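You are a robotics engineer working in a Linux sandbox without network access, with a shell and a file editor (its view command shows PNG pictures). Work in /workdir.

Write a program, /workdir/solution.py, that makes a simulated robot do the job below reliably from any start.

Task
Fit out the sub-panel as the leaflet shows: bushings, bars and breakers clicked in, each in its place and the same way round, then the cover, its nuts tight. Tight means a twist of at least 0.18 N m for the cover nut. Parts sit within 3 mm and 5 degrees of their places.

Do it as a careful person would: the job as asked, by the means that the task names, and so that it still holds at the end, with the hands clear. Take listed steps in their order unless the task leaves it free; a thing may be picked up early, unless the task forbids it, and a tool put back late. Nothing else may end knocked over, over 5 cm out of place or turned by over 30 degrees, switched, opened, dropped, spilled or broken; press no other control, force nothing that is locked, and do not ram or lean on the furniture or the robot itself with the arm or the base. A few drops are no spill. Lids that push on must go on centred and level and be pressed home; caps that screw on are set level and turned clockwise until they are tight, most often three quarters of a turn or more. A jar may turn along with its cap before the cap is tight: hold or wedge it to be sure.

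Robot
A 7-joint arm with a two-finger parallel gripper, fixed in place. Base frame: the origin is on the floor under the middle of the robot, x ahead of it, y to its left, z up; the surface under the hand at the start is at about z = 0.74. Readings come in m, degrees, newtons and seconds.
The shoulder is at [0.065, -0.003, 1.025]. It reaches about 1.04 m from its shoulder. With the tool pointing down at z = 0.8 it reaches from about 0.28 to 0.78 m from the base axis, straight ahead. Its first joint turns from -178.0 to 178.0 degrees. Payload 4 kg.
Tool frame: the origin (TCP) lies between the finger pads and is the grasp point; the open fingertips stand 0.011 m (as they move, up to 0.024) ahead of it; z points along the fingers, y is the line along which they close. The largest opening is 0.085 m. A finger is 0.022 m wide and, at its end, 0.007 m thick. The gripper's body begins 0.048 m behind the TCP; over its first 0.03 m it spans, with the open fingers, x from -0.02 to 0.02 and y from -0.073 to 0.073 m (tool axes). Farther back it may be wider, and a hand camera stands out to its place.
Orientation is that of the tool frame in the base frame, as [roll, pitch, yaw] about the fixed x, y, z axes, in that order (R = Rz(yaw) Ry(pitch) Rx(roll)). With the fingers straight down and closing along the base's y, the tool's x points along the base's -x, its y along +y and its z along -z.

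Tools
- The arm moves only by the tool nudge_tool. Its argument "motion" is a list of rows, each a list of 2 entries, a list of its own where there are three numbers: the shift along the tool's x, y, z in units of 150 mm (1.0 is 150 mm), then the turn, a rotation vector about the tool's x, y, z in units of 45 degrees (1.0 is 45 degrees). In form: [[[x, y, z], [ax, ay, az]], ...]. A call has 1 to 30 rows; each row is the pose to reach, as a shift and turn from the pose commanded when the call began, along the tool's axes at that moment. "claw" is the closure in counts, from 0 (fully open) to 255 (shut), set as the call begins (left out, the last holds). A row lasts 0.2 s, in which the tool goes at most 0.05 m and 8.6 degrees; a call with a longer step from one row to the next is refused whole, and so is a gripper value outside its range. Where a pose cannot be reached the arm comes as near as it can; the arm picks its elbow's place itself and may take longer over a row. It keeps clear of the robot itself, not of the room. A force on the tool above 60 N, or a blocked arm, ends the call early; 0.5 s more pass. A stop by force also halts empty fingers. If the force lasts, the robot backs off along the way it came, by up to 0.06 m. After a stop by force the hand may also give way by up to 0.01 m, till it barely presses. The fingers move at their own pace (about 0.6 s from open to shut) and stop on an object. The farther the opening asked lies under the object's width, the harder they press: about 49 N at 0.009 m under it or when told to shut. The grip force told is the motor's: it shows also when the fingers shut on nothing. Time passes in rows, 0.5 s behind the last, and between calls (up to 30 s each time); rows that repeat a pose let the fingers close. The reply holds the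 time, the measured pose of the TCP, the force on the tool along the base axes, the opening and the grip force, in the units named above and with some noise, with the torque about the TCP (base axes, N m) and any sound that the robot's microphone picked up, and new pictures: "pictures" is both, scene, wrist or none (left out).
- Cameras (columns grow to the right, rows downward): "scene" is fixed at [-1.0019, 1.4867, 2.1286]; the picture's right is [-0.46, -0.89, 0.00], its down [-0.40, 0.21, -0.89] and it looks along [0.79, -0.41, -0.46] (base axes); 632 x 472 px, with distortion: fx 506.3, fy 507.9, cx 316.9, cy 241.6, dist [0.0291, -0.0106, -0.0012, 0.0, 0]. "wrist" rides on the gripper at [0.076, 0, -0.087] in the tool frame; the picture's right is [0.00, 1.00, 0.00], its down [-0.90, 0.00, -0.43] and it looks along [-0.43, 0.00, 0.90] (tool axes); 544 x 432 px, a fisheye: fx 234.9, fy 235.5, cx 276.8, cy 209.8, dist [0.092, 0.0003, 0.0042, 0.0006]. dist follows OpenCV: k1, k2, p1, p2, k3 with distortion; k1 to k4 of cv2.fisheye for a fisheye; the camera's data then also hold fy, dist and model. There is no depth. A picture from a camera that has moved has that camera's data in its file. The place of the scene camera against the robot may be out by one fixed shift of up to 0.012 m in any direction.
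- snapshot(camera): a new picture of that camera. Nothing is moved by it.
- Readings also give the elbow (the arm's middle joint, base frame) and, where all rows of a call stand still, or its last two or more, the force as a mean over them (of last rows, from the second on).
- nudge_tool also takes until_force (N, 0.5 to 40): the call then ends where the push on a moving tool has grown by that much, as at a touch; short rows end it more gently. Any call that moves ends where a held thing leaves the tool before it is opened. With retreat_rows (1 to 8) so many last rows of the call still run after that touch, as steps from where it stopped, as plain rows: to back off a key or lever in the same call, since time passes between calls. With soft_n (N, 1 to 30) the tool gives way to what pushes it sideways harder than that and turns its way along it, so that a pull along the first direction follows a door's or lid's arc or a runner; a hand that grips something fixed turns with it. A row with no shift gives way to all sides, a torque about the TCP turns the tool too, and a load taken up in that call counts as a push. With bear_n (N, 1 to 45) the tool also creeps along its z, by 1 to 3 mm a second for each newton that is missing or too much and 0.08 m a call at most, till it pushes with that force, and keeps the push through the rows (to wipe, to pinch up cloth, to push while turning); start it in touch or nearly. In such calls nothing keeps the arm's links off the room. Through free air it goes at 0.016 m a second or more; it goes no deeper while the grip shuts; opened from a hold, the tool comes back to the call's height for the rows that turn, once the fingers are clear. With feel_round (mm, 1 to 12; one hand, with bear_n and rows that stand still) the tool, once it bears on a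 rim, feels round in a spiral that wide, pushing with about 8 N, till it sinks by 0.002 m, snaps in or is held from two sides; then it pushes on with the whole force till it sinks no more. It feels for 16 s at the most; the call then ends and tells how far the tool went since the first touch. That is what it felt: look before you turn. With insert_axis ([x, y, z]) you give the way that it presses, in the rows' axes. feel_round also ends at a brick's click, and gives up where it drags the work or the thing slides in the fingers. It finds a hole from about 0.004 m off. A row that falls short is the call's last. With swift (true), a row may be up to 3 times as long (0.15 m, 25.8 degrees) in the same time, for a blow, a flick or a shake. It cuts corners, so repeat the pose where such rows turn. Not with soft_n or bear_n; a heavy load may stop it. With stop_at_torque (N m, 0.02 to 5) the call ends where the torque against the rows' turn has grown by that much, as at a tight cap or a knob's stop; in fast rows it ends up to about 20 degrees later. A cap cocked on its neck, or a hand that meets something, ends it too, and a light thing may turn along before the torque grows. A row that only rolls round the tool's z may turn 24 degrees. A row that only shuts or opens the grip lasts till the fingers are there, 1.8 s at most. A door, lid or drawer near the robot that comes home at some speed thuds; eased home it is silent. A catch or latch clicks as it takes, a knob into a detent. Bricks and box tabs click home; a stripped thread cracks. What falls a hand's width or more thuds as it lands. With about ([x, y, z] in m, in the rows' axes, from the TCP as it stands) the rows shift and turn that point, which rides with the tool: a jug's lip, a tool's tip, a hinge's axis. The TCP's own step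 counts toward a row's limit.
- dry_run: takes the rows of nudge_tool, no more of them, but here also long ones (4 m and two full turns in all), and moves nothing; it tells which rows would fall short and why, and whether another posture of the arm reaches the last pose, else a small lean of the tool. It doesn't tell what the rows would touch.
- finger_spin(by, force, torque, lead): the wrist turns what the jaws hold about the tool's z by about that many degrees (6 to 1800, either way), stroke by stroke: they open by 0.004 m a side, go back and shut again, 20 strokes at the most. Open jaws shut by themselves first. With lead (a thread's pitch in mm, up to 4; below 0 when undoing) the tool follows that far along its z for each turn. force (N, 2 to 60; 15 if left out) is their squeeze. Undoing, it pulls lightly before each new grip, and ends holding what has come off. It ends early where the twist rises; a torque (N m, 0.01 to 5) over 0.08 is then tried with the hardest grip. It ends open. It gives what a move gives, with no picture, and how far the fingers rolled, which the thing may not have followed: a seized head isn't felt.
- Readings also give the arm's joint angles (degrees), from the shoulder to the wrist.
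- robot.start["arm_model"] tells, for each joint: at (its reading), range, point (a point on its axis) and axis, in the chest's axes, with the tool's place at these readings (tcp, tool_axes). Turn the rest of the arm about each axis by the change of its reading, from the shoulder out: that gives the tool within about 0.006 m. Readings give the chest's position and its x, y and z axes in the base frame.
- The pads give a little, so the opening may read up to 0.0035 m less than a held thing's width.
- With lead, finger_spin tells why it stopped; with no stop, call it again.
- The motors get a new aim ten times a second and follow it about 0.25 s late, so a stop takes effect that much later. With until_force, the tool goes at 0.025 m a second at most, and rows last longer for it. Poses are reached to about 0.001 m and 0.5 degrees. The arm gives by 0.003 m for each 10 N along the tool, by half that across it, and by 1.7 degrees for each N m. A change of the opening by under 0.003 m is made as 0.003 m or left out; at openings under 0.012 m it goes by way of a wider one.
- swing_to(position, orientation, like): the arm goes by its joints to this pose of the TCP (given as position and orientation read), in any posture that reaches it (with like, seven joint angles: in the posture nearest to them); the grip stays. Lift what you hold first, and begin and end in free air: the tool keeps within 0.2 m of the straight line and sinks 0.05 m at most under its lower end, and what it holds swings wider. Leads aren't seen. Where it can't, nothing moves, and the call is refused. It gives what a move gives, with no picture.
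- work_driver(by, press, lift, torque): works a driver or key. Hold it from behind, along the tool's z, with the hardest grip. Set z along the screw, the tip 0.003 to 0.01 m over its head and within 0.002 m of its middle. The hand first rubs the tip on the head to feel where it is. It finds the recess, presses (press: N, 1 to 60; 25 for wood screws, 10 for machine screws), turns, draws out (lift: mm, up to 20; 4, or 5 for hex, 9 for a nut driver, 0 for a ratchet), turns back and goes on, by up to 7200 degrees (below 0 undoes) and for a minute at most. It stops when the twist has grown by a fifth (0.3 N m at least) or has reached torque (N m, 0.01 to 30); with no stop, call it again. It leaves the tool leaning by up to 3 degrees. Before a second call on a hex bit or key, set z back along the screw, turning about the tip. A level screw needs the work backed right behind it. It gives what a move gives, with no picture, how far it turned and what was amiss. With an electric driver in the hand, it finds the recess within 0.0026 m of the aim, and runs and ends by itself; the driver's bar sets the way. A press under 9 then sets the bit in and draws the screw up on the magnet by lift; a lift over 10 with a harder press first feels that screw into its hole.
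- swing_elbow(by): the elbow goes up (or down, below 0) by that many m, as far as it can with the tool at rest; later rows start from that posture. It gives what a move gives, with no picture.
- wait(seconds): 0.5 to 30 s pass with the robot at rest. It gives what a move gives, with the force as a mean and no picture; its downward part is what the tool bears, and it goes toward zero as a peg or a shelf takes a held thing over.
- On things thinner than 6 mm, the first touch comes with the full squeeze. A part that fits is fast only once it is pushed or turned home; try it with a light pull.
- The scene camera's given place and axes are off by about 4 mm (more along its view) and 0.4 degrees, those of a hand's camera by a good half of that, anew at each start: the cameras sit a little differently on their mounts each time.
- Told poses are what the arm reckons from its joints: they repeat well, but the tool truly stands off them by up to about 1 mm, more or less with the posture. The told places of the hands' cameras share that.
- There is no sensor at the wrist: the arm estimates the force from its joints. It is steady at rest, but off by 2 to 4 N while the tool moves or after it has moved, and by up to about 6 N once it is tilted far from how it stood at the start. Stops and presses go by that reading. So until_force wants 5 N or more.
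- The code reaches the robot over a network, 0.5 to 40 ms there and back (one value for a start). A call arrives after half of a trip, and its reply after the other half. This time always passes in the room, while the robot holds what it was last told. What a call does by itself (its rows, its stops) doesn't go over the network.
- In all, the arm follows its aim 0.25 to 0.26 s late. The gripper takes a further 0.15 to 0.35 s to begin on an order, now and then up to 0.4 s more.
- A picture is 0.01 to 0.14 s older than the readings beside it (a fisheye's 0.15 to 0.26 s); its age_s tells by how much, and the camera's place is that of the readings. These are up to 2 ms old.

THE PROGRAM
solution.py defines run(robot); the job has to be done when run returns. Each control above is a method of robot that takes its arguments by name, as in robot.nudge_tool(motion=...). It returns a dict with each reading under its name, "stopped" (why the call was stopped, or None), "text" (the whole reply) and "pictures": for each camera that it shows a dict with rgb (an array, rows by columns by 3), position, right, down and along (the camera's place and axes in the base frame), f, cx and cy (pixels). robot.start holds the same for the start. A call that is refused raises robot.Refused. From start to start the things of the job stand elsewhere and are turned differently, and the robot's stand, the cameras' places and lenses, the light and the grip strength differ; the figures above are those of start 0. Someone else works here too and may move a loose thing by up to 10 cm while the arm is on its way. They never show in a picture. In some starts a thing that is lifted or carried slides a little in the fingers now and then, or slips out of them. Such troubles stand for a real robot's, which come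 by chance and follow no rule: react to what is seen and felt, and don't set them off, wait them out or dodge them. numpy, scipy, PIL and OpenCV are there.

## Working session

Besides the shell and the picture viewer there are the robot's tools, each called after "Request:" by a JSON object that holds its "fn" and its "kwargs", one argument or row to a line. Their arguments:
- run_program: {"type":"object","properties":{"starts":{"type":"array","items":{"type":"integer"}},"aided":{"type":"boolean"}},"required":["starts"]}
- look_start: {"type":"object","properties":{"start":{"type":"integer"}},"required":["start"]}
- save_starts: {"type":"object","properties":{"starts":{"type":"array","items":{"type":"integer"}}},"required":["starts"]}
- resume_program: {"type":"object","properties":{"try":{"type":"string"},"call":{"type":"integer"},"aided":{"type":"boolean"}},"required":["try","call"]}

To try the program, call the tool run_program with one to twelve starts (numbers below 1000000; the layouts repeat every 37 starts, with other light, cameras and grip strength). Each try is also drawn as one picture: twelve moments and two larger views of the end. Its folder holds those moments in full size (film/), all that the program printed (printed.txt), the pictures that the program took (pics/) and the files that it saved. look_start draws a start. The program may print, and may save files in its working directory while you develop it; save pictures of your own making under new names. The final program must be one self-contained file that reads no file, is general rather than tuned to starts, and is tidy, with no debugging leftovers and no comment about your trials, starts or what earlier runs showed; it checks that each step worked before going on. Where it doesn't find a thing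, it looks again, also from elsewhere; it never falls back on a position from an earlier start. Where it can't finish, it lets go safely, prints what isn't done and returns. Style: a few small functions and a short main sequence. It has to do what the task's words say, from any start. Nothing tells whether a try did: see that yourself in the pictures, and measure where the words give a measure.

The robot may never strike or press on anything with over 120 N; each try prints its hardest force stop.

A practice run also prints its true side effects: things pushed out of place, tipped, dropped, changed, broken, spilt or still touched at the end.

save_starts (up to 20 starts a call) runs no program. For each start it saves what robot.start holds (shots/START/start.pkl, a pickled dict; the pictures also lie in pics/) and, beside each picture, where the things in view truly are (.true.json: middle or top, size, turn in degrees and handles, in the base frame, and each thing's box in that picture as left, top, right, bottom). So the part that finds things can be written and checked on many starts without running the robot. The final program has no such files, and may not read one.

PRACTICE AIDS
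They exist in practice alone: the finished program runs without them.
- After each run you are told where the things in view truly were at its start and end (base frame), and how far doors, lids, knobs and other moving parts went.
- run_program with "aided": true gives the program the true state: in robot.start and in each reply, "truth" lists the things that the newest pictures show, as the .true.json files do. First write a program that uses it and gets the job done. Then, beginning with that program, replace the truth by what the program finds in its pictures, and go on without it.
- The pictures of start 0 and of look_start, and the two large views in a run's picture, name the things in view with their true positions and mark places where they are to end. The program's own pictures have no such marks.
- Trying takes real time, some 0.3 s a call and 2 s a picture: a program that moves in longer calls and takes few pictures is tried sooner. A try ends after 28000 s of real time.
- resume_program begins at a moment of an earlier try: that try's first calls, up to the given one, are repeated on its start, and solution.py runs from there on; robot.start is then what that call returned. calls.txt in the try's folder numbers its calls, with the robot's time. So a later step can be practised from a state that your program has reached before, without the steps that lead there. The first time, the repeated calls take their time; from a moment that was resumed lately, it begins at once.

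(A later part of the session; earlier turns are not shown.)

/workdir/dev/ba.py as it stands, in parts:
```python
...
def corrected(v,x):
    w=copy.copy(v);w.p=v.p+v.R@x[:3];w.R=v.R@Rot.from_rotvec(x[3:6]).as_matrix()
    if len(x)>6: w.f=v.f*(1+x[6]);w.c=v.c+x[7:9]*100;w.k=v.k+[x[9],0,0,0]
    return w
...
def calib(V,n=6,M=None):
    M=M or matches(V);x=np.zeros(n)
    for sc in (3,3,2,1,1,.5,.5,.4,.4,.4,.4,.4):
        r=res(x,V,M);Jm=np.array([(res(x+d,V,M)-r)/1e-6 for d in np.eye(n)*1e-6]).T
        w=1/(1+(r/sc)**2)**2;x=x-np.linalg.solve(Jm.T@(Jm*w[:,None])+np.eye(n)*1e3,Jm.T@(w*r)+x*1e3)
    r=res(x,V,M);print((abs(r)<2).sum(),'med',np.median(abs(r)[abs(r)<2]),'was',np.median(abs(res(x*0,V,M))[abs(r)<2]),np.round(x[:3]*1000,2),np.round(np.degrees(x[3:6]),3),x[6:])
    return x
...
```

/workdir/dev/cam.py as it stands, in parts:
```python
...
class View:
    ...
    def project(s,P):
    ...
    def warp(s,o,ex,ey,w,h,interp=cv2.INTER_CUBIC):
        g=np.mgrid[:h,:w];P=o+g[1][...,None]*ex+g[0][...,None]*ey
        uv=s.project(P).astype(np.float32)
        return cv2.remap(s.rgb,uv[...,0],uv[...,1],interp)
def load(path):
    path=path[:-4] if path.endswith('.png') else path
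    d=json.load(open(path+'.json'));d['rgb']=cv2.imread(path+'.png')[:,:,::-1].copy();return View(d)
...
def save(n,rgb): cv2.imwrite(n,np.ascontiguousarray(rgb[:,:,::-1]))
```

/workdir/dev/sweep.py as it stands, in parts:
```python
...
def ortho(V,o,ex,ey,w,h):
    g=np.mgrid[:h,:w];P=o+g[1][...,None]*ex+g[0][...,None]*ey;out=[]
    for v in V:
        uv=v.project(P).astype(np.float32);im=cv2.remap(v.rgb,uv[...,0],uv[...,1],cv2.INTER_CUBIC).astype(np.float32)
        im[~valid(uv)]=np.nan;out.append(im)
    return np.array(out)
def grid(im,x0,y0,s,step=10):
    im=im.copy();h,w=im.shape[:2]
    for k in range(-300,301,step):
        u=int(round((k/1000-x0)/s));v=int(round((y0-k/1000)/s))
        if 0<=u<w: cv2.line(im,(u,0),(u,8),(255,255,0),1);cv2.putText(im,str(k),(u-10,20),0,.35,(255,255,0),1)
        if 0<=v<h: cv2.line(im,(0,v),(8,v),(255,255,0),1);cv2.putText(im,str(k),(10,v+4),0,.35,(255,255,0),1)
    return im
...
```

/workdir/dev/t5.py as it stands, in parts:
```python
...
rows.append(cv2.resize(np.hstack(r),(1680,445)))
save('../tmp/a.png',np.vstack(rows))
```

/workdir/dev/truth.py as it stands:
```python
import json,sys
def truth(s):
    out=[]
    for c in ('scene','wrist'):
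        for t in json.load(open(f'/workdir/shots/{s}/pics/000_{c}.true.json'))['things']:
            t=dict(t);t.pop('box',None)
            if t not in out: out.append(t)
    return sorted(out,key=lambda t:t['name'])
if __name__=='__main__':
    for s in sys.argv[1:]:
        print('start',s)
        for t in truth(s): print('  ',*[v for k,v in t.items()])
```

Request:
{"fn": "run_program", "kwargs": {
  "starts": [13,15,16,17,18,19,20,21,22,23,24],
  "aided": true
}}

```text
start 13: the program ran to its end; ended at 69 s after 22 calls; force stops 0; side effects: none; picture: runs/009_start13/film.png
truly, at the start (base frame, m): sub-panel can middle [0.61, 0.02, 0.781], turned -90.0 degrees; panel cover middle [0.595, 0.33, 0.769], turned 30.0 degrees; double breaker middle [0.508, -0.253, 0.787], turned -90.0 degrees; lighting breaker middle [0.74, -0.339, 0.752], turned 173.0 degrees; cover nut middle [0.41, 0.426, 0.753], turned 30.0 degrees; arc fault breaker middle [0.615, -0.171, 0.787], turned -90.0 degrees; outlet breaker middle [0.616, -0.453, 0.752], turned 87.0 degrees; lighting breaker middle [0.508, -0.177, 0.787], turned -90.0 degrees; cable bushing middle [0.412, -0.355, 0.764], turned -90.0 degrees; outlet breaker middle [0.615, -0.223, 0.787], turned -90.0 degrees; arc fault breaker middle [0.615, -0.327, 0.787], turned -90.0 degrees; ground bar middle [0.488, -0.369, 0.752], turned -28.0 degrees; neutral bar middle [0.712, -0.249, 0.746], turned 39.0 degrees; cable bushing middle [0.412, -0.195, 0.764], turned -90.0 degrees; cable bushing middle [0.419, -0.308, 0.759], turned 61.0 degrees; cover nut middle [0.403, 0.285, 0.753], turned -90.0 degrees
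truly, at the end (base frame, m): sub-panel can middle [0.61, 0.02, 0.781], turned -90.0 degrees; panel cover middle [0.595, 0.33, 0.769], turned 30.0 degrees; double breaker middle [0.508, -0.253, 0.787], turned -90.0 degrees; lighting breaker middle [0.74, -0.339, 0.752], turned 173.0 degrees; cover nut middle [0.41, 0.426, 0.753], turned 30.0 degrees; arc fault breaker middle [0.615, -0.171, 0.787], turned -90.0 degrees; outlet breaker middle [0.616, -0.453, 0.752], turned 87.0 degrees; lighting breaker middle [0.508, -0.177, 0.787], turned -90.0 degrees; cable bushing middle [0.412, -0.355, 0.764], turned -90.0 degrees; outlet breaker middle [0.615, -0.223, 0.787], turned -90.0 degrees; arc fault breaker middle [0.615, -0.327, 0.787], turned -90.0 degrees; ground bar middle [0.488, -0.369, 0.752], turned -28.0 degrees; neutral bar middle [0.712, -0.249, 0.746], turned 39.0 degrees; cable bushing middle [0.412, -0.195, 0.764], turned -90.0 degrees; cable bushing middle [0.419, -0.308, 0.759], turned 61.0 degrees; cover nut middle [0.403, 0.285, 0.753], turned -90.0 degrees

start 15: the program ran to its end; ended at 68 s after 22 calls; force stops 0; side effects: none; picture: runs/009_start15/film.png
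truly, at the start (base frame, m): sub-panel can middle [0.602, 0.159, 0.781], turned -89.0 degrees; panel cover middle [0.608, 0.444, 0.769], turned 14.0 degrees; double breaker middle [0.508, -0.103, 0.787], turned -90.0 degrees; lighting breaker middle [0.712, -0.09, 0.752], turned -94.0 degrees; cover nut middle [0.404, 0.581, 0.754], turned 37.0 degrees; arc fault breaker middle [0.615, -0.021, 0.787], turned -90.0 degrees; outlet breaker middle [0.621, -0.299, 0.78], turned -108.0 degrees; lighting breaker middle [0.508, -0.027, 0.787], turned -90.0 degrees; cable bushing middle [0.412, -0.205, 0.764], turned -90.0 degrees; outlet breaker middle [0.615, -0.073, 0.787], turned -90.0 degrees; arc fault breaker middle [0.615, -0.177, 0.787], turned -90.0 degrees; ground bar middle [0.48, -0.203, 0.756], turned -90.0 degrees; neutral bar middle [0.535, -0.203, 0.756], turned -90.0 degrees; cable bushing middle [0.421, -0.075, 0.76], turned 62.0 degrees; cable bushing middle [0.412, -0.125, 0.764], turned -90.0 degrees; cover nut middle [0.482, 0.619, 0.747], turned 170.0 degrees
truly, at the end (base frame, m): sub-panel can middle [0.602, 0.159, 0.781], turned -89.0 degrees; panel cover middle [0.608, 0.444, 0.769], turned 14.0 degrees; double breaker middle [0.508, -0.103, 0.787], turned -90.0 degrees; lighting breaker middle [0.712, -0.09, 0.752], turned -94.0 degrees; cover nut middle [0.404, 0.581, 0.754], turned 37.0 degrees; arc fault breaker middle [0.615, -0.021, 0.787], turned -90.0 degrees; lighting breaker middle [0.508, -0.027, 0.787], turned -90.0 degrees; cable bushing middle [0.412, -0.205, 0.764], turned -90.0 degrees; outlet breaker middle [0.615, -0.073, 0.787], turned -90.0 degrees; arc fault breaker middle [0.615, -0.177, 0.787], turned -90.0 degrees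; ground bar middle [0.48, -0.203, 0.756], turned -90.0 degrees; neutral bar middle [0.535, -0.203, 0.756], turned -90.0 degrees; cable bushing middle [0.421, -0.075, 0.76], turned 62.0 degrees; cable bushing middle [0.412, -0.125, 0.764], turned -90.0 degrees; cover nut middle [0.482, 0.619, 0.747], turned 170.0 degrees; cover nut middle [0.416, 0.493, 0.753], turned -92.0 degrees

start 16: the program crashed; ended at 60 s after 20 calls; force stops 0; side effects: none; picture: runs/009_start16/film.png
truly, at the start (base frame, m): sub-panel can middle [0.614, 0.126, 0.781], turned -93.0 degrees; panel cover middle [0.598, 0.441, 0.769], turned -14.0 degrees; double breaker middle [0.502, -0.149, 0.787], turned -93.0 degrees; lighting breaker middle [0.608, -0.176, 0.787], turned -93.0 degrees; cover nut middle [0.397, 0.57, 0.747], turned -121.0 degrees; arc fault breaker middle [0.613, -0.072, 0.787], turned -93.0 degrees; outlet breaker middle [0.616, -0.342, 0.756], turned -93.0 degrees; lighting breaker middle [0.506, -0.073, 0.787], turned -93.0 degrees; cable bushing middle [0.463, -0.229, 0.759], turned 23.0 degrees; outlet breaker middle [0.61, -0.124, 0.787], turned -93.0 degrees; arc fault breaker middle [0.605, -0.228, 0.787], turned -93.0 degrees; ground bar middle [0.721, -0.237, 0.746], turned -84.0 degrees; neutral bar middle [0.407, -0.278, 0.752], turned -174.0 degrees; cable bushing middle [0.4, -0.12, 0.761], turned -161.0 degrees; cable bushing middle [0.391, -0.2, 0.759], turned -122.0 degrees; cover nut middle [0.409, 0.389, 0.753], turned -85.0 degrees
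truly, at the end (base frame, m): sub-panel can middle [0.614, 0.126, 0.781], turned -93.0 degrees; panel cover middle [0.598, 0.441, 0.769], turned -14.0 degrees; double breaker middle [0.502, -0.149, 0.787], turned -93.0 degrees; lighting breaker middle [0.608, -0.176, 0.787], turned -93.0 degrees; cover nut middle [0.397, 0.57, 0.747], turned -121.0 degrees; arc fault breaker middle [0.613, -0.072, 0.787], turned -93.0 degrees; outlet breaker middle [0.616, -0.342, 0.756], turned -93.0 degrees; lighting breaker middle [0.506, -0.073, 0.787], turned -93.0 degrees; cable bushing middle [0.463, -0.229, 0.759], turned 23.0 degrees; outlet breaker middle [0.61, -0.124, 0.787], turned -93.0 degrees; arc fault breaker middle [0.605, -0.228, 0.787], turned -93.0 degrees; ground bar middle [0.721, -0.237, 0.746], turned -84.0 degrees; neutral bar middle [0.407, -0.278, 0.752], turned -174.0 degrees; cable bushing middle [0.4, -0.12, 0.761], turned -161.0 degrees; cable bushing middle [0.391, -0.2, 0.759], turned -122.0 degrees; cover nut middle [0.409, 0.389, 0.753], turned -85.0 degrees
Traceback (most recent call last):
  File "solution.py", line 150, in run
    yaw=[t['yaw'] for t in L if 'breaker' in t['name'] and t['tilt']==0 and t['yaw'] in (-45,-90)][0]+90
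        ~~~~~~~~~~~~~~~~~~~~~~~~~~~~~~~~~~~~~~~~~~~~~~~~~~~~~~~~~~~~~~~~~~~~~~~~~~~~~~~~~~~~~~~~~~^^^
IndexError: list index out of range

start 17: the program crashed; ended at 61 s after 20 calls; force stops 0; side effects: none; picture: runs/009_start17/film.png
truly, at the start (base frame, m): sub-panel can middle [0.61, 0.12, 0.781], turned -90.0 degrees; panel cover middle [0.599, 0.502, 0.768], turned -106.0 degrees; double breaker middle [0.508, -0.156, 0.787], turned -89.0 degrees; lighting breaker middle [0.711, -0.226, 0.756], turned -20.0 degrees; cover nut middle [0.4, 0.506, 0.753], turned -89.0 degrees; arc fault breaker middle [0.614, -0.073, 0.787], turned -89.0 degrees; outlet breaker middle [0.607, -0.343, 0.756], turned -90.0 degrees; lighting breaker middle [0.507, -0.08, 0.787], turned -89.0 degrees; cable bushing middle [0.472, -0.277, 0.759], turned -92.0 degrees; outlet breaker middle [0.474, -0.362, 0.752], turned 23.0 degrees; arc fault breaker middle [0.623, -0.209, 0.786], turned 158.0 degrees; ground bar middle [0.478, -0.225, 0.752], turned -30.0 degrees; neutral bar middle [0.536, -0.256, 0.756], turned -89.0 degrees; cable bushing middle [0.412, -0.099, 0.764], turned -89.0 degrees; cable bushing middle [0.412, -0.221, 0.759], turned 20.0 degrees; cover nut middle [0.42, 0.563, 0.75], turned -147.0 degrees
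truly, at the end (base frame, m): sub-panel can middle [0.61, 0.12, 0.781], turned -90.0 degrees; panel cover middle [0.599, 0.502, 0.768], turned -106.0 degrees; double breaker middle [0.508, -0.156, 0.787], turned -89.0 degrees; lighting breaker middle [0.711, -0.226, 0.756], turned -20.0 degrees; cover nut middle [0.4, 0.506, 0.753], turned -89.0 degrees; arc fault breaker middle [0.614, -0.073, 0.787], turned -89.0 degrees; outlet breaker middle [0.607, -0.343, 0.756], turned -90.0 degrees; lighting breaker middle [0.507, -0.08, 0.787], turned -89.0 degrees; cable bushing middle [0.472, -0.277, 0.759], turned -92.0 degrees; outlet breaker middle [0.474, -0.362, 0.752], turned 23.0 degrees; arc fault breaker middle [0.623, -0.209, 0.786], turned 158.0 degrees; ground bar middle [0.478, -0.225, 0.752], turned -30.0 degrees; neutral bar middle [0.536, -0.256, 0.756], turned -89.0 degrees; cable bushing middle [0.412, -0.099, 0.764], turned -89.0 degrees; cable bushing middle [0.412, -0.221, 0.759], turned 20.0 degrees; cover nut middle [0.42, 0.563, 0.75], turned -147.0 degrees
Traceback (most recent call last):
  File "solution.py", line 150, in run
    yaw=[t['yaw'] for t in L if 'breaker' in t['name'] and t['tilt']==0 and t['yaw'] in (-45,-90)][0]+90
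        ~~~~~~~~~~~~~~~~~~~~~~~~~~~~~~~~~~~~~~~~~~~~~~~~~~~~~~~~~~~~~~~~~~~~~~~~~~~~~~~~~~~~~~~~~~^^^
IndexError: list index out of range

start 18: the program ran to its end; ended at 69 s after 22 calls; force stops 0; side effects: none; picture: runs/009_start18/film.png
truly, at the start (base frame, m): sub-panel can middle [0.633, 0.113, 0.781], turned 9.0 degrees; panel cover middle [0.645, 0.39, 0.769], turned -5.0 degrees; double breaker middle [0.558, -0.153, 0.787], turned -90.0 degrees; lighting breaker middle [0.776, -0.246, 0.752], turned 94.0 degrees; cover nut middle [0.446, 0.394, 0.753], turned -96.0 degrees; arc fault breaker middle [0.665, -0.071, 0.787], turned -90.0 degrees; outlet breaker middle [0.665, -0.279, 0.787], turned -90.0 degrees; lighting breaker middle [0.549, -0.372, 0.752], turned 79.0 degrees; cable bushing middle [0.439, -0.232, 0.76], turned -11.0 degrees; outlet breaker middle [0.665, -0.123, 0.787], turned -90.0 degrees; arc fault breaker middle [0.665, -0.227, 0.787], turned -90.0 degrees; ground bar middle [0.53, -0.253, 0.756], turned -90.0 degrees; neutral bar middle [0.585, -0.253, 0.756], turned -90.0 degrees; cable bushing middle [0.462, -0.095, 0.764], turned -90.0 degrees; cable bushing middle [0.734, -0.145, 0.757], turned 97.0 degrees; cover nut middle [0.439, 0.45, 0.753], turned -62.0 degrees
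truly, at the end (base frame, m): sub-panel can middle [0.633, 0.113, 0.781], turned 9.0 degrees; panel cover middle [0.645, 0.39, 0.769], turned -5.0 degrees; double breaker middle [0.558, -0.153, 0.787], turned -90.0 degrees; lighting breaker middle [0.776, -0.246, 0.752], turned 94.0 degrees; cover nut middle [0.446, 0.394, 0.753], turned -96.0 degrees; arc fault breaker middle [0.665, -0.071, 0.787], turned -90.0 degrees; outlet breaker middle [0.665, -0.279, 0.787], turned -90.0 degrees; lighting breaker middle [0.549, -0.372, 0.752], turned 79.0 degrees; cable bushing middle [0.439, -0.232, 0.76], turned -11.0 degrees; outlet breaker middle [0.665, -0.123, 0.787], turned -90.0 degrees; arc fault breaker middle [0.665, -0.227, 0.787], turned -90.0 degrees; ground bar middle [0.53, -0.253, 0.756], turned -90.0 degrees; neutral bar middle [0.585, -0.253, 0.756], turned -90.0 degrees; cable bushing middle [0.462, -0.095, 0.764], turned -90.0 degrees; cable bushing middle [0.734, -0.145, 0.757], turned 97.0 degrees; cover nut middle [0.439, 0.45, 0.753], turned -62.0 degrees

start 19: the program ran to its end; ended at 69 s after 22 calls; force stops 0; side effects: none; picture: runs/009_start19/film.png
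truly, at the start (base frame, m): sub-panel can middle [0.713, 0.064, 0.781], turned -84.0 degrees; panel cover middle [0.671, 0.378, 0.769], turned 93.0 degrees; double breaker middle [0.608, -0.203, 0.787], turned -90.0 degrees; lighting breaker middle [0.817, -0.283, 0.752], turned -15.0 degrees; cover nut middle [0.517, 0.476, 0.753], turned -96.0 degrees; arc fault breaker middle [0.715, -0.121, 0.787], turned -90.0 degrees; outlet breaker middle [0.729, -0.398, 0.752], turned -117.0 degrees; lighting breaker middle [0.608, -0.127, 0.787], turned -90.0 degrees; cable bushing middle [0.804, -0.169, 0.753], turned -175.0 degrees; outlet breaker middle [0.715, -0.173, 0.787], turned -90.0 degrees; arc fault breaker middle [0.715, -0.277, 0.787], turned -90.0 degrees; ground bar middle [0.58, -0.303, 0.756], turned -90.0 degrees; neutral bar middle [0.635, -0.303, 0.756], turned -90.0 degrees; cable bushing middle [0.512, -0.145, 0.764], turned -90.0 degrees; cable bushing middle [0.525, -0.336, 0.759], turned 86.0 degrees; cover nut middle [0.503, 0.371, 0.753], turned -9.0 degrees
truly, at the end (base frame, m): sub-panel can middle [0.713, 0.064, 0.781], turned -84.0 degrees; panel cover middle [0.671, 0.378, 0.769], turned 93.0 degrees; double breaker middle [0.608, -0.203, 0.787], turned -90.0 degrees; lighting breaker middle [0.817, -0.283, 0.752], turned -15.0 degrees; cover nut middle [0.517, 0.476, 0.753], turned -96.0 degrees; arc fault breaker middle [0.715, -0.121, 0.787], turned -90.0 degrees; outlet breaker middle [0.729, -0.398, 0.752], turned -117.0 degrees; lighting breaker middle [0.608, -0.127, 0.787], turned -90.0 degrees; cable bushing middle [0.804, -0.169, 0.753], turned -175.0 degrees; outlet breaker middle [0.715, -0.173, 0.787], turned -90.0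 degrees; arc fault breaker middle [0.715, -0.277, 0.787], turned -90.0 degrees; ground bar middle [0.58, -0.303, 0.756], turned -90.0 degrees; neutral bar middle [0.635, -0.303, 0.756], turned -90.0 degrees; cable bushing middle [0.512, -0.145, 0.764], turned -90.0 degrees; cable bushing middle [0.525, -0.336, 0.759], turned 86.0 degrees; cover nut middle [0.503, 0.371, 0.753], turned -9.0 degrees

start 20: the program crashed; ended at 61 s after 20 calls; force stops 0; side effects: none; picture: runs/009_start20/film.png
truly, at the start (base frame, m): sub-panel can middle [0.542, 0.119, 0.781], turned 15.0 degrees; panel cover middle [0.519, 0.455, 0.769], turned 156.0 degrees; double breaker middle [0.448, -0.155, 0.787], turned -91.0 degrees; lighting breaker middle [0.554, -0.179, 0.787], turned -91.0 degrees; cover nut middle [0.34, 0.537, 0.753], turned -105.0 degrees; arc fault breaker middle [0.557, -0.075, 0.787], turned -91.0 degrees; outlet breaker middle [0.552, -0.283, 0.787], turned -91.0 degrees; lighting breaker middle [0.449, -0.079, 0.787], turned -91.0 degrees; cable bushing middle [0.37, -0.219, 0.759], turned 45.0 degrees; outlet breaker middle [0.432, -0.342, 0.756], turned -92.0 degrees; arc fault breaker middle [0.553, -0.231, 0.787], turned -91.0 degrees; ground bar middle [0.417, -0.254, 0.756], turned -91.0 degrees; neutral bar middle [0.668, -0.206, 0.746], turned 12.0 degrees; cable bushing middle [0.388, -0.061, 0.759], turned -171.0 degrees; cable bushing middle [0.387, -0.165, 0.759], turned 101.0 degrees; cover nut middle [0.348, 0.391, 0.753], turned -86.0 degrees
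truly, at the end (base frame, m): sub-panel can middle [0.542, 0.119, 0.781], turned 15.0 degrees; panel cover middle [0.519, 0.455, 0.769], turned 156.0 degrees; double breaker middle [0.448, -0.155, 0.787], turned -91.0 degrees; lighting breaker middle [0.554, -0.179, 0.787], turned -91.0 degrees; cover nut middle [0.34, 0.537, 0.753], turned -105.0 degrees; arc fault breaker middle [0.557, -0.075, 0.787], turned -91.0 degrees; outlet breaker middle [0.552, -0.283, 0.787], turned -91.0 degrees; lighting breaker middle [0.449, -0.079, 0.787], turned -91.0 degrees; cable bushing middle [0.37, -0.219, 0.759], turned 45.0 degrees; arc fault breaker middle [0.553, -0.231, 0.787], turned -91.0 degrees; ground bar middle [0.417, -0.254, 0.756], turned -91.0 degrees; neutral bar middle [0.668, -0.206, 0.746], turned 12.0 degrees; cable bushing middle [0.388, -0.061, 0.759], turned -171.0 degrees; cable bushing middle [0.387, -0.165, 0.759], turned 101.0 degrees; cover nut middle [0.348, 0.391, 0.753], turned -86.0 degrees; cover nut middle [0.352, 0.443, 0.753], turned -179.0 degrees
Traceback (most recent call last):
  File "solution.py", line 150, in run
    yaw=[t['yaw'] for t in L if 'breaker' in t['name'] and t['tilt']==0 and t['yaw'] in (-45,-90)][0]+90
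        ~~~~~~~~~~~~~~~~~~~~~~~~~~~~~~~~~~~~~~~~~~~~~~~~~~~~~~~~~~~~~~~~~~~~~~~~~~~~~~~~~~~~~~~~~~^^^
IndexError: list index out of range

start 21: the program ran to its end; ended at 66 s after 21 calls; force stops 0; side effects: none; picture: runs/009_start21/film.png
truly, at the start (base frame, m): sub-panel can middle [0.532, 0.127, 0.781], turned 81.0 degrees; panel cover middle [0.549, 0.501, 0.767], turned 160.0 degrees; double breaker middle [0.458, -0.153, 0.787], turned -90.0 degrees; lighting breaker middle [0.565, -0.175, 0.787], turned -90.0 degrees; cover nut middle [0.344, 0.565, 0.747], turned 119.0 degrees; arc fault breaker middle [0.565, -0.071, 0.787], turned -90.0 degrees; outlet breaker middle [0.577, -0.344, 0.756], turned -102.0 degrees; lighting breaker middle [0.458, -0.077, 0.787], turned -90.0 degrees; cable bushing middle [0.343, -0.221, 0.759], turned 21.0 degrees; outlet breaker middle [0.458, -0.366, 0.752], turned -85.0 degrees; arc fault breaker middle [0.674, -0.215, 0.752], turned -167.0 degrees; ground bar middle [0.43, -0.253, 0.756], turned -90.0 degrees; neutral bar middle [0.567, -0.238, 0.752], turned 81.0 degrees; cable bushing middle [0.373, -0.126, 0.759], turned -167.0 degrees; cable bushing middle [0.653, -0.134, 0.753], turned 11.0 degrees; cover nut middle [0.353, 0.385, 0.753], turned -90.0 degrees
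truly, at the end (base frame, m): sub-panel can middle [0.532, 0.127, 0.781], turned 81.0 degrees; panel cover middle [0.549, 0.501, 0.767], turned 160.0 degrees; double breaker middle [0.458, -0.153, 0.787], turned -90.0 degrees; lighting breaker middle [0.565, -0.175, 0.787], turned -90.0 degrees; cover nut middle [0.344, 0.565, 0.747], turned 119.0 degrees; arc fault breaker middle [0.565, -0.071, 0.787], turned -90.0 degrees; outlet breaker middle [0.577, -0.344, 0.756], turned -102.0 degrees; lighting breaker middle [0.458, -0.077, 0.787], turned -90.0 degrees; cable bushing middle [0.343, -0.221, 0.759], turned 21.0 degrees; outlet breaker middle [0.458, -0.366, 0.752], turned -85.0 degrees; arc fault breaker middle [0.674, -0.215, 0.752], turned -167.0 degrees; ground bar middle [0.43, -0.253, 0.756], turned -90.0 degrees; neutral bar middle [0.567, -0.238, 0.752], turned 81.0 degrees; cable bushing middle [0.373, -0.126, 0.759], turned -167.0 degrees; cable bushing middle [0.653, -0.134, 0.753], turned 11.0 degrees; cover nut middle [0.353, 0.385, 0.753], turned -90.0 degrees

start 22: the program ran to its end; ended at 66 s after 21 calls; force stops 0; side effects: none; picture: runs/009_start22/film.png
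truly, at the start (base frame, m): sub-panel can middle [0.569, 0.12, 0.781], turned -93.0 degrees; panel cover middle [0.607, 0.415, 0.769], turned -164.0 degrees; double breaker middle [0.508, -0.153, 0.787], turned -90.0 degrees; lighting breaker middle [0.615, -0.175, 0.787], turned -90.0 degrees; cover nut middle [0.386, 0.52, 0.754], turned -164.0 degrees; arc fault breaker middle [0.627, -0.344, 0.756], turned -90.0 degrees; outlet breaker middle [0.615, -0.279, 0.787], turned -90.0 degrees; lighting breaker middle [0.508, -0.077, 0.787], turned -90.0 degrees; cable bushing middle [0.412, -0.255, 0.764], turned -90.0 degrees; outlet breaker middle [0.615, -0.123, 0.787], turned -90.0 degrees; arc fault breaker middle [0.533, -0.252, 0.758], turned 176.0 degrees; ground bar middle [0.48, -0.253, 0.756], turned -90.0 degrees; neutral bar middle [0.715, -0.205, 0.746], turned -109.0 degrees; cable bushing middle [0.412, -0.095, 0.764], turned -90.0 degrees; cable bushing middle [0.412, -0.175, 0.764], turned -90.0 degrees; cover nut middle [0.403, 0.385, 0.753], turned -90.0 degrees
truly, at the end (base frame, m): sub-panel can middle [0.569, 0.12, 0.781], turned -93.0 degrees; panel cover middle [0.607, 0.415, 0.769], turned -164.0 degrees; double breaker middle [0.508, -0.153, 0.787], turned -90.0 degrees; lighting breaker middle [0.615, -0.175, 0.787], turned -90.0 degrees; cover nut middle [0.386, 0.52, 0.754], turned -164.0 degrees; lighting breaker middle [0.508, -0.077, 0.787], turned -90.0 degrees; cable bushing middle [0.412, -0.255, 0.764], turned -90.0 degrees; outlet breaker middle [0.615, -0.123, 0.787], turned -90.0 degrees; neutral bar middle [0.715, -0.205, 0.746], turned -109.0 degrees; cable bushing middle [0.412, -0.095, 0.764], turned -90.0 degrees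; cable bushing middle [0.412, -0.175, 0.764], turned -90.0 degrees; cover nut middle [0.403, 0.385, 0.753], turned -90.0 degrees; cover nut middle [0.403, 0.445, 0.753], turned -90.0 degrees; cover nut middle [0.403, 0.325, 0.753], turned -90.0 degrees; sub-panel leaflet middle [0.913, 0.131, 0.873], turned -95.0 degrees; breaker board middle [0.52, -0.175, 0.748], turned -90.0 degrees

start 23: the program ran to its end; ended at 65 s after 22 calls; force stops 0; side effects: none; picture: runs/009_start23/film.png
truly, at the start (base frame, m): sub-panel can middle [0.472, 0.487, 0.781], turned -42.0 degrees; panel cover middle [0.128, 0.807, 0.763], turned -141.0 degrees; double breaker middle [0.604, 0.252, 0.787], turned -45.0 degrees; lighting breaker middle [0.819, 0.349, 0.752], turned -168.0 degrees; cover nut middle [0.094, 0.657, 0.754], turned -48.0 degrees; arc fault breaker middle [0.622, 0.385, 0.787], turned -45.0 degrees; outlet breaker middle [0.77, 0.136, 0.752], turned 45.0 degrees; lighting breaker middle [0.55, 0.306, 0.787], turned -45.0 degrees; cable bushing middle [0.607, 0.111, 0.764], turned -45.0 degrees; outlet breaker middle [0.659, 0.348, 0.787], turned -45.0 degrees; arc fault breaker middle [0.732, 0.274, 0.787], turned -45.0 degrees; ground bar middle [0.654, 0.161, 0.756], turned -45.0 degrees; neutral bar middle [0.693, 0.199, 0.756], turned -45.0 degrees; cable bushing middle [0.52, 0.185, 0.759], turned 38.0 degrees; cable bushing middle [0.589, 0.163, 0.759], turned -170.0 degrees; cover nut middle [0.194, 0.589, 0.753], turned -40.0 degrees
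truly, at the end (base frame, m): sub-panel can middle [0.472, 0.487, 0.781], turned -42.0 degrees; panel cover middle [0.128, 0.807, 0.763], turned -141.0 degrees; double breaker middle [0.604, 0.252, 0.787], turned -45.0 degrees; lighting breaker middle [0.819, 0.349, 0.752], turned -168.0 degrees; cover nut middle [0.094, 0.657, 0.754], turned -48.0 degrees; arc fault breaker middle [0.622, 0.385, 0.787], turned -45.0 degrees; outlet breaker middle [0.77, 0.136, 0.752], turned 45.0 degrees; lighting breaker middle [0.55, 0.306, 0.787], turned -45.0 degrees; cable bushing middle [0.607, 0.111, 0.764], turned -45.0 degrees; outlet breaker middle [0.659, 0.348, 0.787], turned -45.0 degrees; arc fault breaker middle [0.732, 0.274, 0.787], turned -45.0 degrees; ground bar middle [0.654, 0.161, 0.756], turned -45.0 degrees; neutral bar middle [0.693, 0.199, 0.756], turned -45.0 degrees; cable bushing middle [0.52, 0.185, 0.759], turned 38.0 degrees; cable bushing middle [0.589, 0.163, 0.759], turned -170.0 degrees; cover nut middle [0.194, 0.589, 0.753], turned -40.0 degrees

start 24: the program ran to its end; ended at 68 s after 22 calls; force stops 0; side effects: none; picture: runs/009_start24/film.png
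truly, at the start (base frame, m): sub-panel can middle [0.615, 0.02, 0.781], turned -82.0 degrees; panel cover middle [0.568, 0.439, 0.766], turned 99.0 degrees; double breaker middle [0.508, -0.253, 0.787], turned -90.0 degrees; lighting breaker middle [0.537, -0.363, 0.758], turned 115.0 degrees; cover nut middle [0.385, 0.441, 0.754], turned -109.0 degrees; arc fault breaker middle [0.615, -0.171, 0.787], turned -90.0 degrees; outlet breaker middle [0.602, -0.444, 0.756], turned -90.0 degrees; lighting breaker middle [0.508, -0.177, 0.787], turned -90.0 degrees; cable bushing middle [0.394, -0.325, 0.761], turned -7.0 degrees; outlet breaker middle [0.615, -0.223, 0.787], turned -90.0 degrees; arc fault breaker middle [0.621, -0.364, 0.786], turned -178.0 degrees; ground bar middle [0.48, -0.353, 0.756], turned -90.0 degrees; neutral bar middle [0.723, -0.34, 0.746], turned -70.0 degrees; cable bushing middle [0.43, -0.221, 0.759], turned 117.0 degrees; cable bushing middle [0.412, -0.275, 0.764], turned -90.0 degrees; cover nut middle [0.388, 0.286, 0.753], turned -171.0 degrees
truly, at the end (base frame, m): sub-panel can middle [0.615, 0.02, 0.781], turned -82.0 degrees; panel cover middle [0.568, 0.439, 0.766], turned 99.0 degrees; double breaker middle [0.508, -0.253, 0.787], turned -90.0 degrees; lighting breaker middle [0.537, -0.363, 0.758], turned 115.0 degrees; cover nut middle [0.385, 0.441, 0.754], turned -109.0 degrees; arc fault breaker middle [0.615, -0.171, 0.787], turned -90.0 degrees; outlet breaker middle [0.602, -0.444, 0.756], turned -90.0 degrees; lighting breaker middle [0.508, -0.177, 0.787], turned -90.0 degrees; cable bushing middle [0.394, -0.325, 0.761], turned -7.0 degrees; outlet breaker middle [0.615, -0.223, 0.787], turned -90.0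 degrees; arc fault breaker middle [0.621, -0.364, 0.786], turned -178.0 degrees; ground bar middle [0.48, -0.353, 0.756], turned -90.0 degrees; neutral bar middle [0.723, -0.34, 0.746], turned -70.0 degrees; cable bushing middle [0.43, -0.221, 0.759], turned 117.0 degrees; cable bushing middle [0.412, -0.275, 0.764], turned -90.0 degrees; cover nut middle [0.388, 0.286, 0.753], turned -171.0 degrees
```

```bash
cd /workdir; cat runs/009*/printed.txt; mkdir -p data; for d in runs/00[789]_start*; do ln -sfn ../$d data/${d##*start}; done; python3 - <<'E'
import json,collections
for s in range(25):
    L=json.load(open(f'/workdir/data/{s}/truth.json'))
    c=collections.Counter(t['name'] for t in L)
    print(s,len(L),[(t['name'],t['centre'],t['yaw']) for t in L if 'board' in t['name'] or 'leaf' in t['name']],end=' | ')
print({t['name']:t['size'] for s in range(25) for t in json.load(open(f'/workdir/data/{s}/truth.json'))})
E
```

```text
Traceback (most recent call last):
  File "solution.py", line 150, in run
    yaw=[t['yaw'] for t in L if 'breaker' in t['name'] and t['tilt']==0 and t['yaw'] in (-45,-90)][0]+90
        ~~~~~~~~~~~~~~~~~~~~~~~~~~~~~~~~~~~~~~~~~~~~~~~~~~~~~~~~~~~~~~~~~~~~~~~~~~~~~~~~~~~~~~~~~~^^^
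IndexError: list index out of range
Traceback (most recent call last):
  File "solution.py", line 150, in run
    yaw=[t['yaw'] for t in L if 'breaker' in t['name'] and t['tilt']==0 and t['yaw'] in (-45,-90)][0]+90
        ~~~~~~~~~~~~~~~~~~~~~~~~~~~~~~~~~~~~~~~~~~~~~~~~~~~~~~~~~~~~~~~~~~~~~~~~~~~~~~~~~~~~~~~~~~^^^
IndexError: list index out of range
Traceback (most recent call last):
  File "solution.py", line 150, in run
    yaw=[t['yaw'] for t in L if 'breaker' in t['name'] and t['tilt']==0 and t['yaw'] in (-45,-90)][0]+90
        ~~~~~~~~~~~~~~~~~~~~~~~~~~~~~~~~~~~~~~~~~~~~~~~~~~~~~~~~~~~~~~~~~~~~~~~~~~~~~~~~~~~~~~~~~~^^^
IndexError: list index out of range
0 18 [] | 1 16 [] | 2 16 [] | 3 17 [] | 4 17 [] | 5 16 [] | 6 16 [] | 7 16 [] | 8 16 [] | 9 16 [] | 10 16 [] | 11 16 [] | 12 16 [] | 13 16 [] | 14 16 [] | 15 16 [] | Traceback (most recent call last):
  File "<stdin>", line 3, in <module>
FileNotFoundError: [Errno 2] No such file or directory: '/workdir/data/16/truth.json'
```

```bash
cd /workdir/dev; cat > t6.py <<'E'
from cam import *
import glob
ex=np.array([-0.11456948,-0.99336812,-0.00967528]);up=np.array([ 0.4750339,-0.06333628,0.8776852 ]);C=np.array([0.863175,0.126725,0.8733  ])
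v=load('../runs/004_start1/pics/003_wrist');s=0.0006;W,H=760,560
ref=v.warp(C-ex*s*W/2+up*s*H/2,ex*s,-up*s,W,H)
sift=cv2.SIFT_create(contrastThreshold=.02);kr,dr=sift.detectAndCompute(cv2.cvtColor(ref,cv2.COLOR_RGB2GRAY),None)
out=[]
for st in range(25):
    best=None
    for f in sorted(glob.glob(f'../data/{st}/pics/*wrist.png'))[-9:]:
        v=load(f);a=v.R[:,2];o=v.p+a-v.R[:,0]*1.6-v.R[:,1]*1.2;sp=1/330
        im=v.warp(o,v.R[:,0]*sp,v.R[:,1]*sp,1056,600)
        k,d=sift.detectAndCompute(cv2.cvtColor(im,cv2.COLOR_RGB2GRAY),None)
        m=[a for a,b in cv2.BFMatcher().knnMatch(dr,d,2) if a.distance<.75*b.distance]
        if len(m)<12: continue
        Hm,inl=cv2.findHomography(np.float32([kr[x.queryIdx].pt for x in m]),np.float32([k[x.trainIdx].pt for x in m]),cv2.RANSAC,3)
        if Hm is None or inl.sum()<14: continue
        q=cv2.perspectiveTransform(np.float32([[[485,425],[620,425],[620,490],[485,490]]]),Hm)[0]
        uv=v.project(o+q[:,:1]*v.R[:,0]*sp+q[:,1:]*v.R[:,1]*sp)
        if (uv[:,1]>240).any() or (uv[:,1]<0).any(): continue
        A=cv2.contourArea(uv.astype(np.float32))
        if best is None or A>best[0]: best=(A,cv2.warpPerspective(im,Hm@np.array([[.4,0,480],[0,.4,425],[0,0,1]]),(350,150),flags=cv2.WARP_INVERSE_MAP|cv2.INTER_CUBIC))
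    c=best[1] if best else np.zeros((150,350,3),np.uint8)
    c=np.clip(c*(125/(np.median(c.reshape(-1,3),0)+1)),0,255).astype(np.uint8);cv2.putText(c,str(st),(2,14),0,.5,(255,0,255));out.append(c)
save('../tmp/a.png',np.vstack([np.hstack(out[k:k+5]) for k in range(0,25,5)]))
E
python3 t6.py
```

```text
(no output)
```

View /workdir/tmp/a.png

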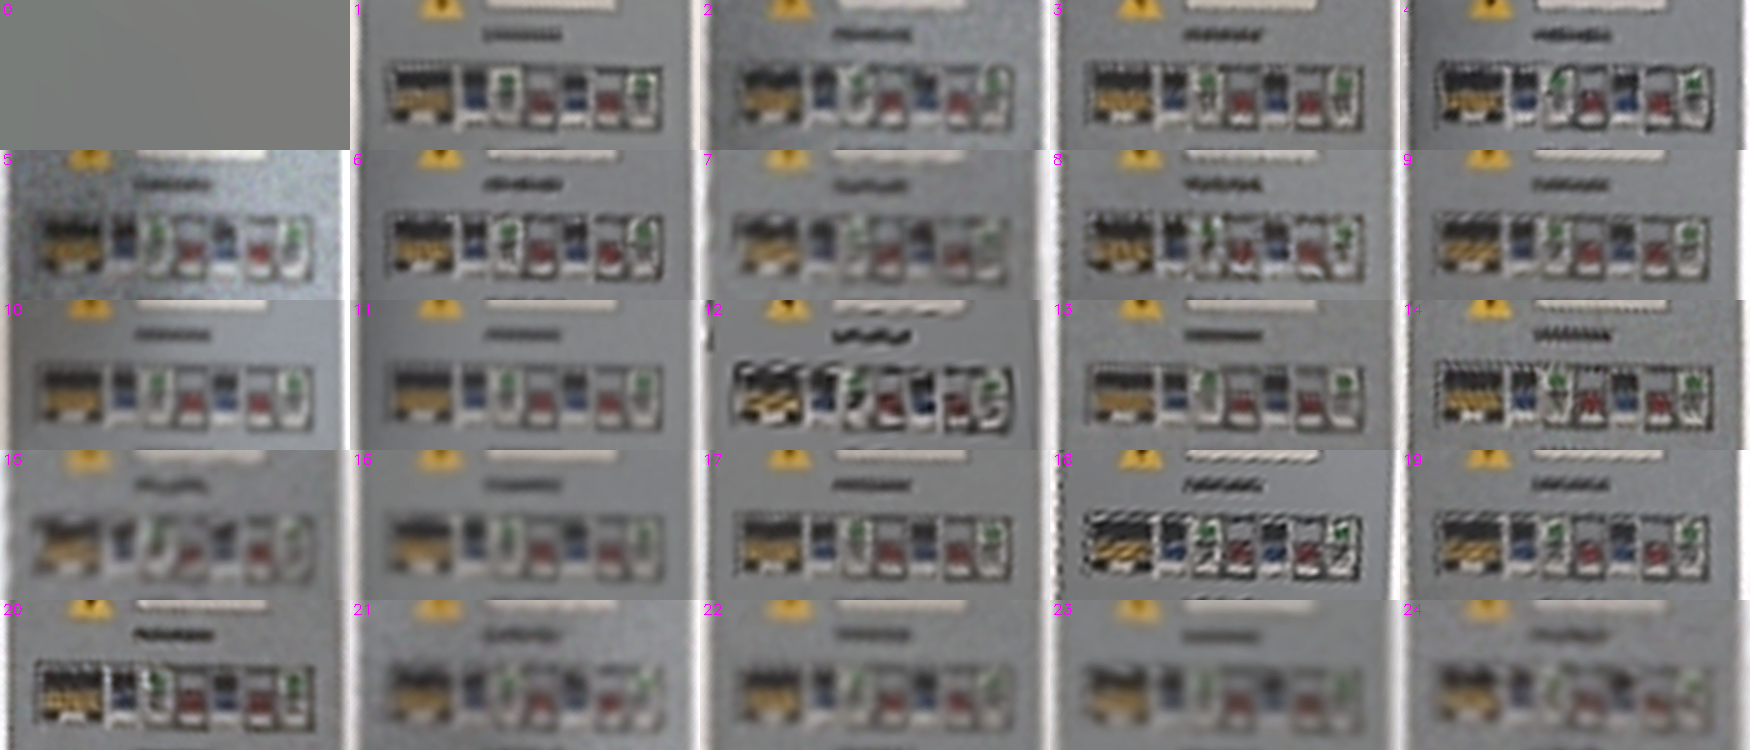

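```bash
cd /workdir
cd dev; cat > t7.py <<'E'
from sweep import *
from ba import *
import warnings;warnings.simplefilter('ignore')
out=[]
for st,C,yaw in ((22,(.52,-.175),-90),(2,(.633,.244),-45),(14,(.62,-.125),-90)):
    fs=sorted(glob.glob(f'../data/{st}/pics/*wrist.png'));V=[load(f) for f in fs];x=calib(V);V=[corrected(v,x) for v in V][5:11]
    R=Rot.from_euler('z',yaw,degrees=True).as_matrix();s=.0005
    O=ortho(V,np.array([*C,.756])+R@[-.15,.16,0],R[:,0]*s,-R[:,1]*s,600,640)
    out.append(grid(np.nan_to_num(np.nanmedian(O,0)).clip(0,255).astype(np.uint8),-.15,.16,s,20))
out2=[]
for st,C,yaw in ((22,(.52,.415),-90),(8,(.52,.415),-90),(14,(.62,.465),-90)):
    fs=sorted(glob.glob(f'../data/{st}/pics/*wrist.png'));V=[load(f) for f in fs];x=calib(V);V=[corrected(v,x) for v in V][-4:-1]
    R=Rot.from_euler('z',yaw,degrees=True).as_matrix();s=.0006
    O=ortho(V,np.array([*C,.755])+R@[-.18,.2,0],R[:,0]*s,-R[:,1]*s,600,640)
    out2.append(grid(np.nan_to_num(np.nanmedian(O,0)).clip(0,255).astype(np.uint8),-.18,.2,s,20))
save('../tmp/a.png',np.vstack([np.hstack(out),np.hstack(out2)]))
E
python3 t7.py
```

```text
1653 med 0.23982147204219287 was 1.0350133874451557 [-3.02 -1.25  5.99] [-0.184  0.156  0.187] []
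1408 med 0.22536980185967861 was 0.4942208557722708 [-1.77 -1.27 -3.78] [-0.25   0.162  0.005] []
1265 med 0.2769770252804539 was 0.5691171117169911 [1.98 0.8  1.66] [-0.074 -0.026 -0.073] []
1653 med 0.23982147204219287 was 1.0350133874451557 [-3.02 -1.25  5.99] [-0.184  0.156  0.187] []
1206 med 0.1935990281151431 was 0.7866424598818478 [-1.61 -2.31  2.98] [-0.207 -0.028 -0.005] []
1265 med 0.2769770252804539 was 0.5691171117169911 [1.98 0.8  1.66] [-0.074 -0.026 -0.073] []
```

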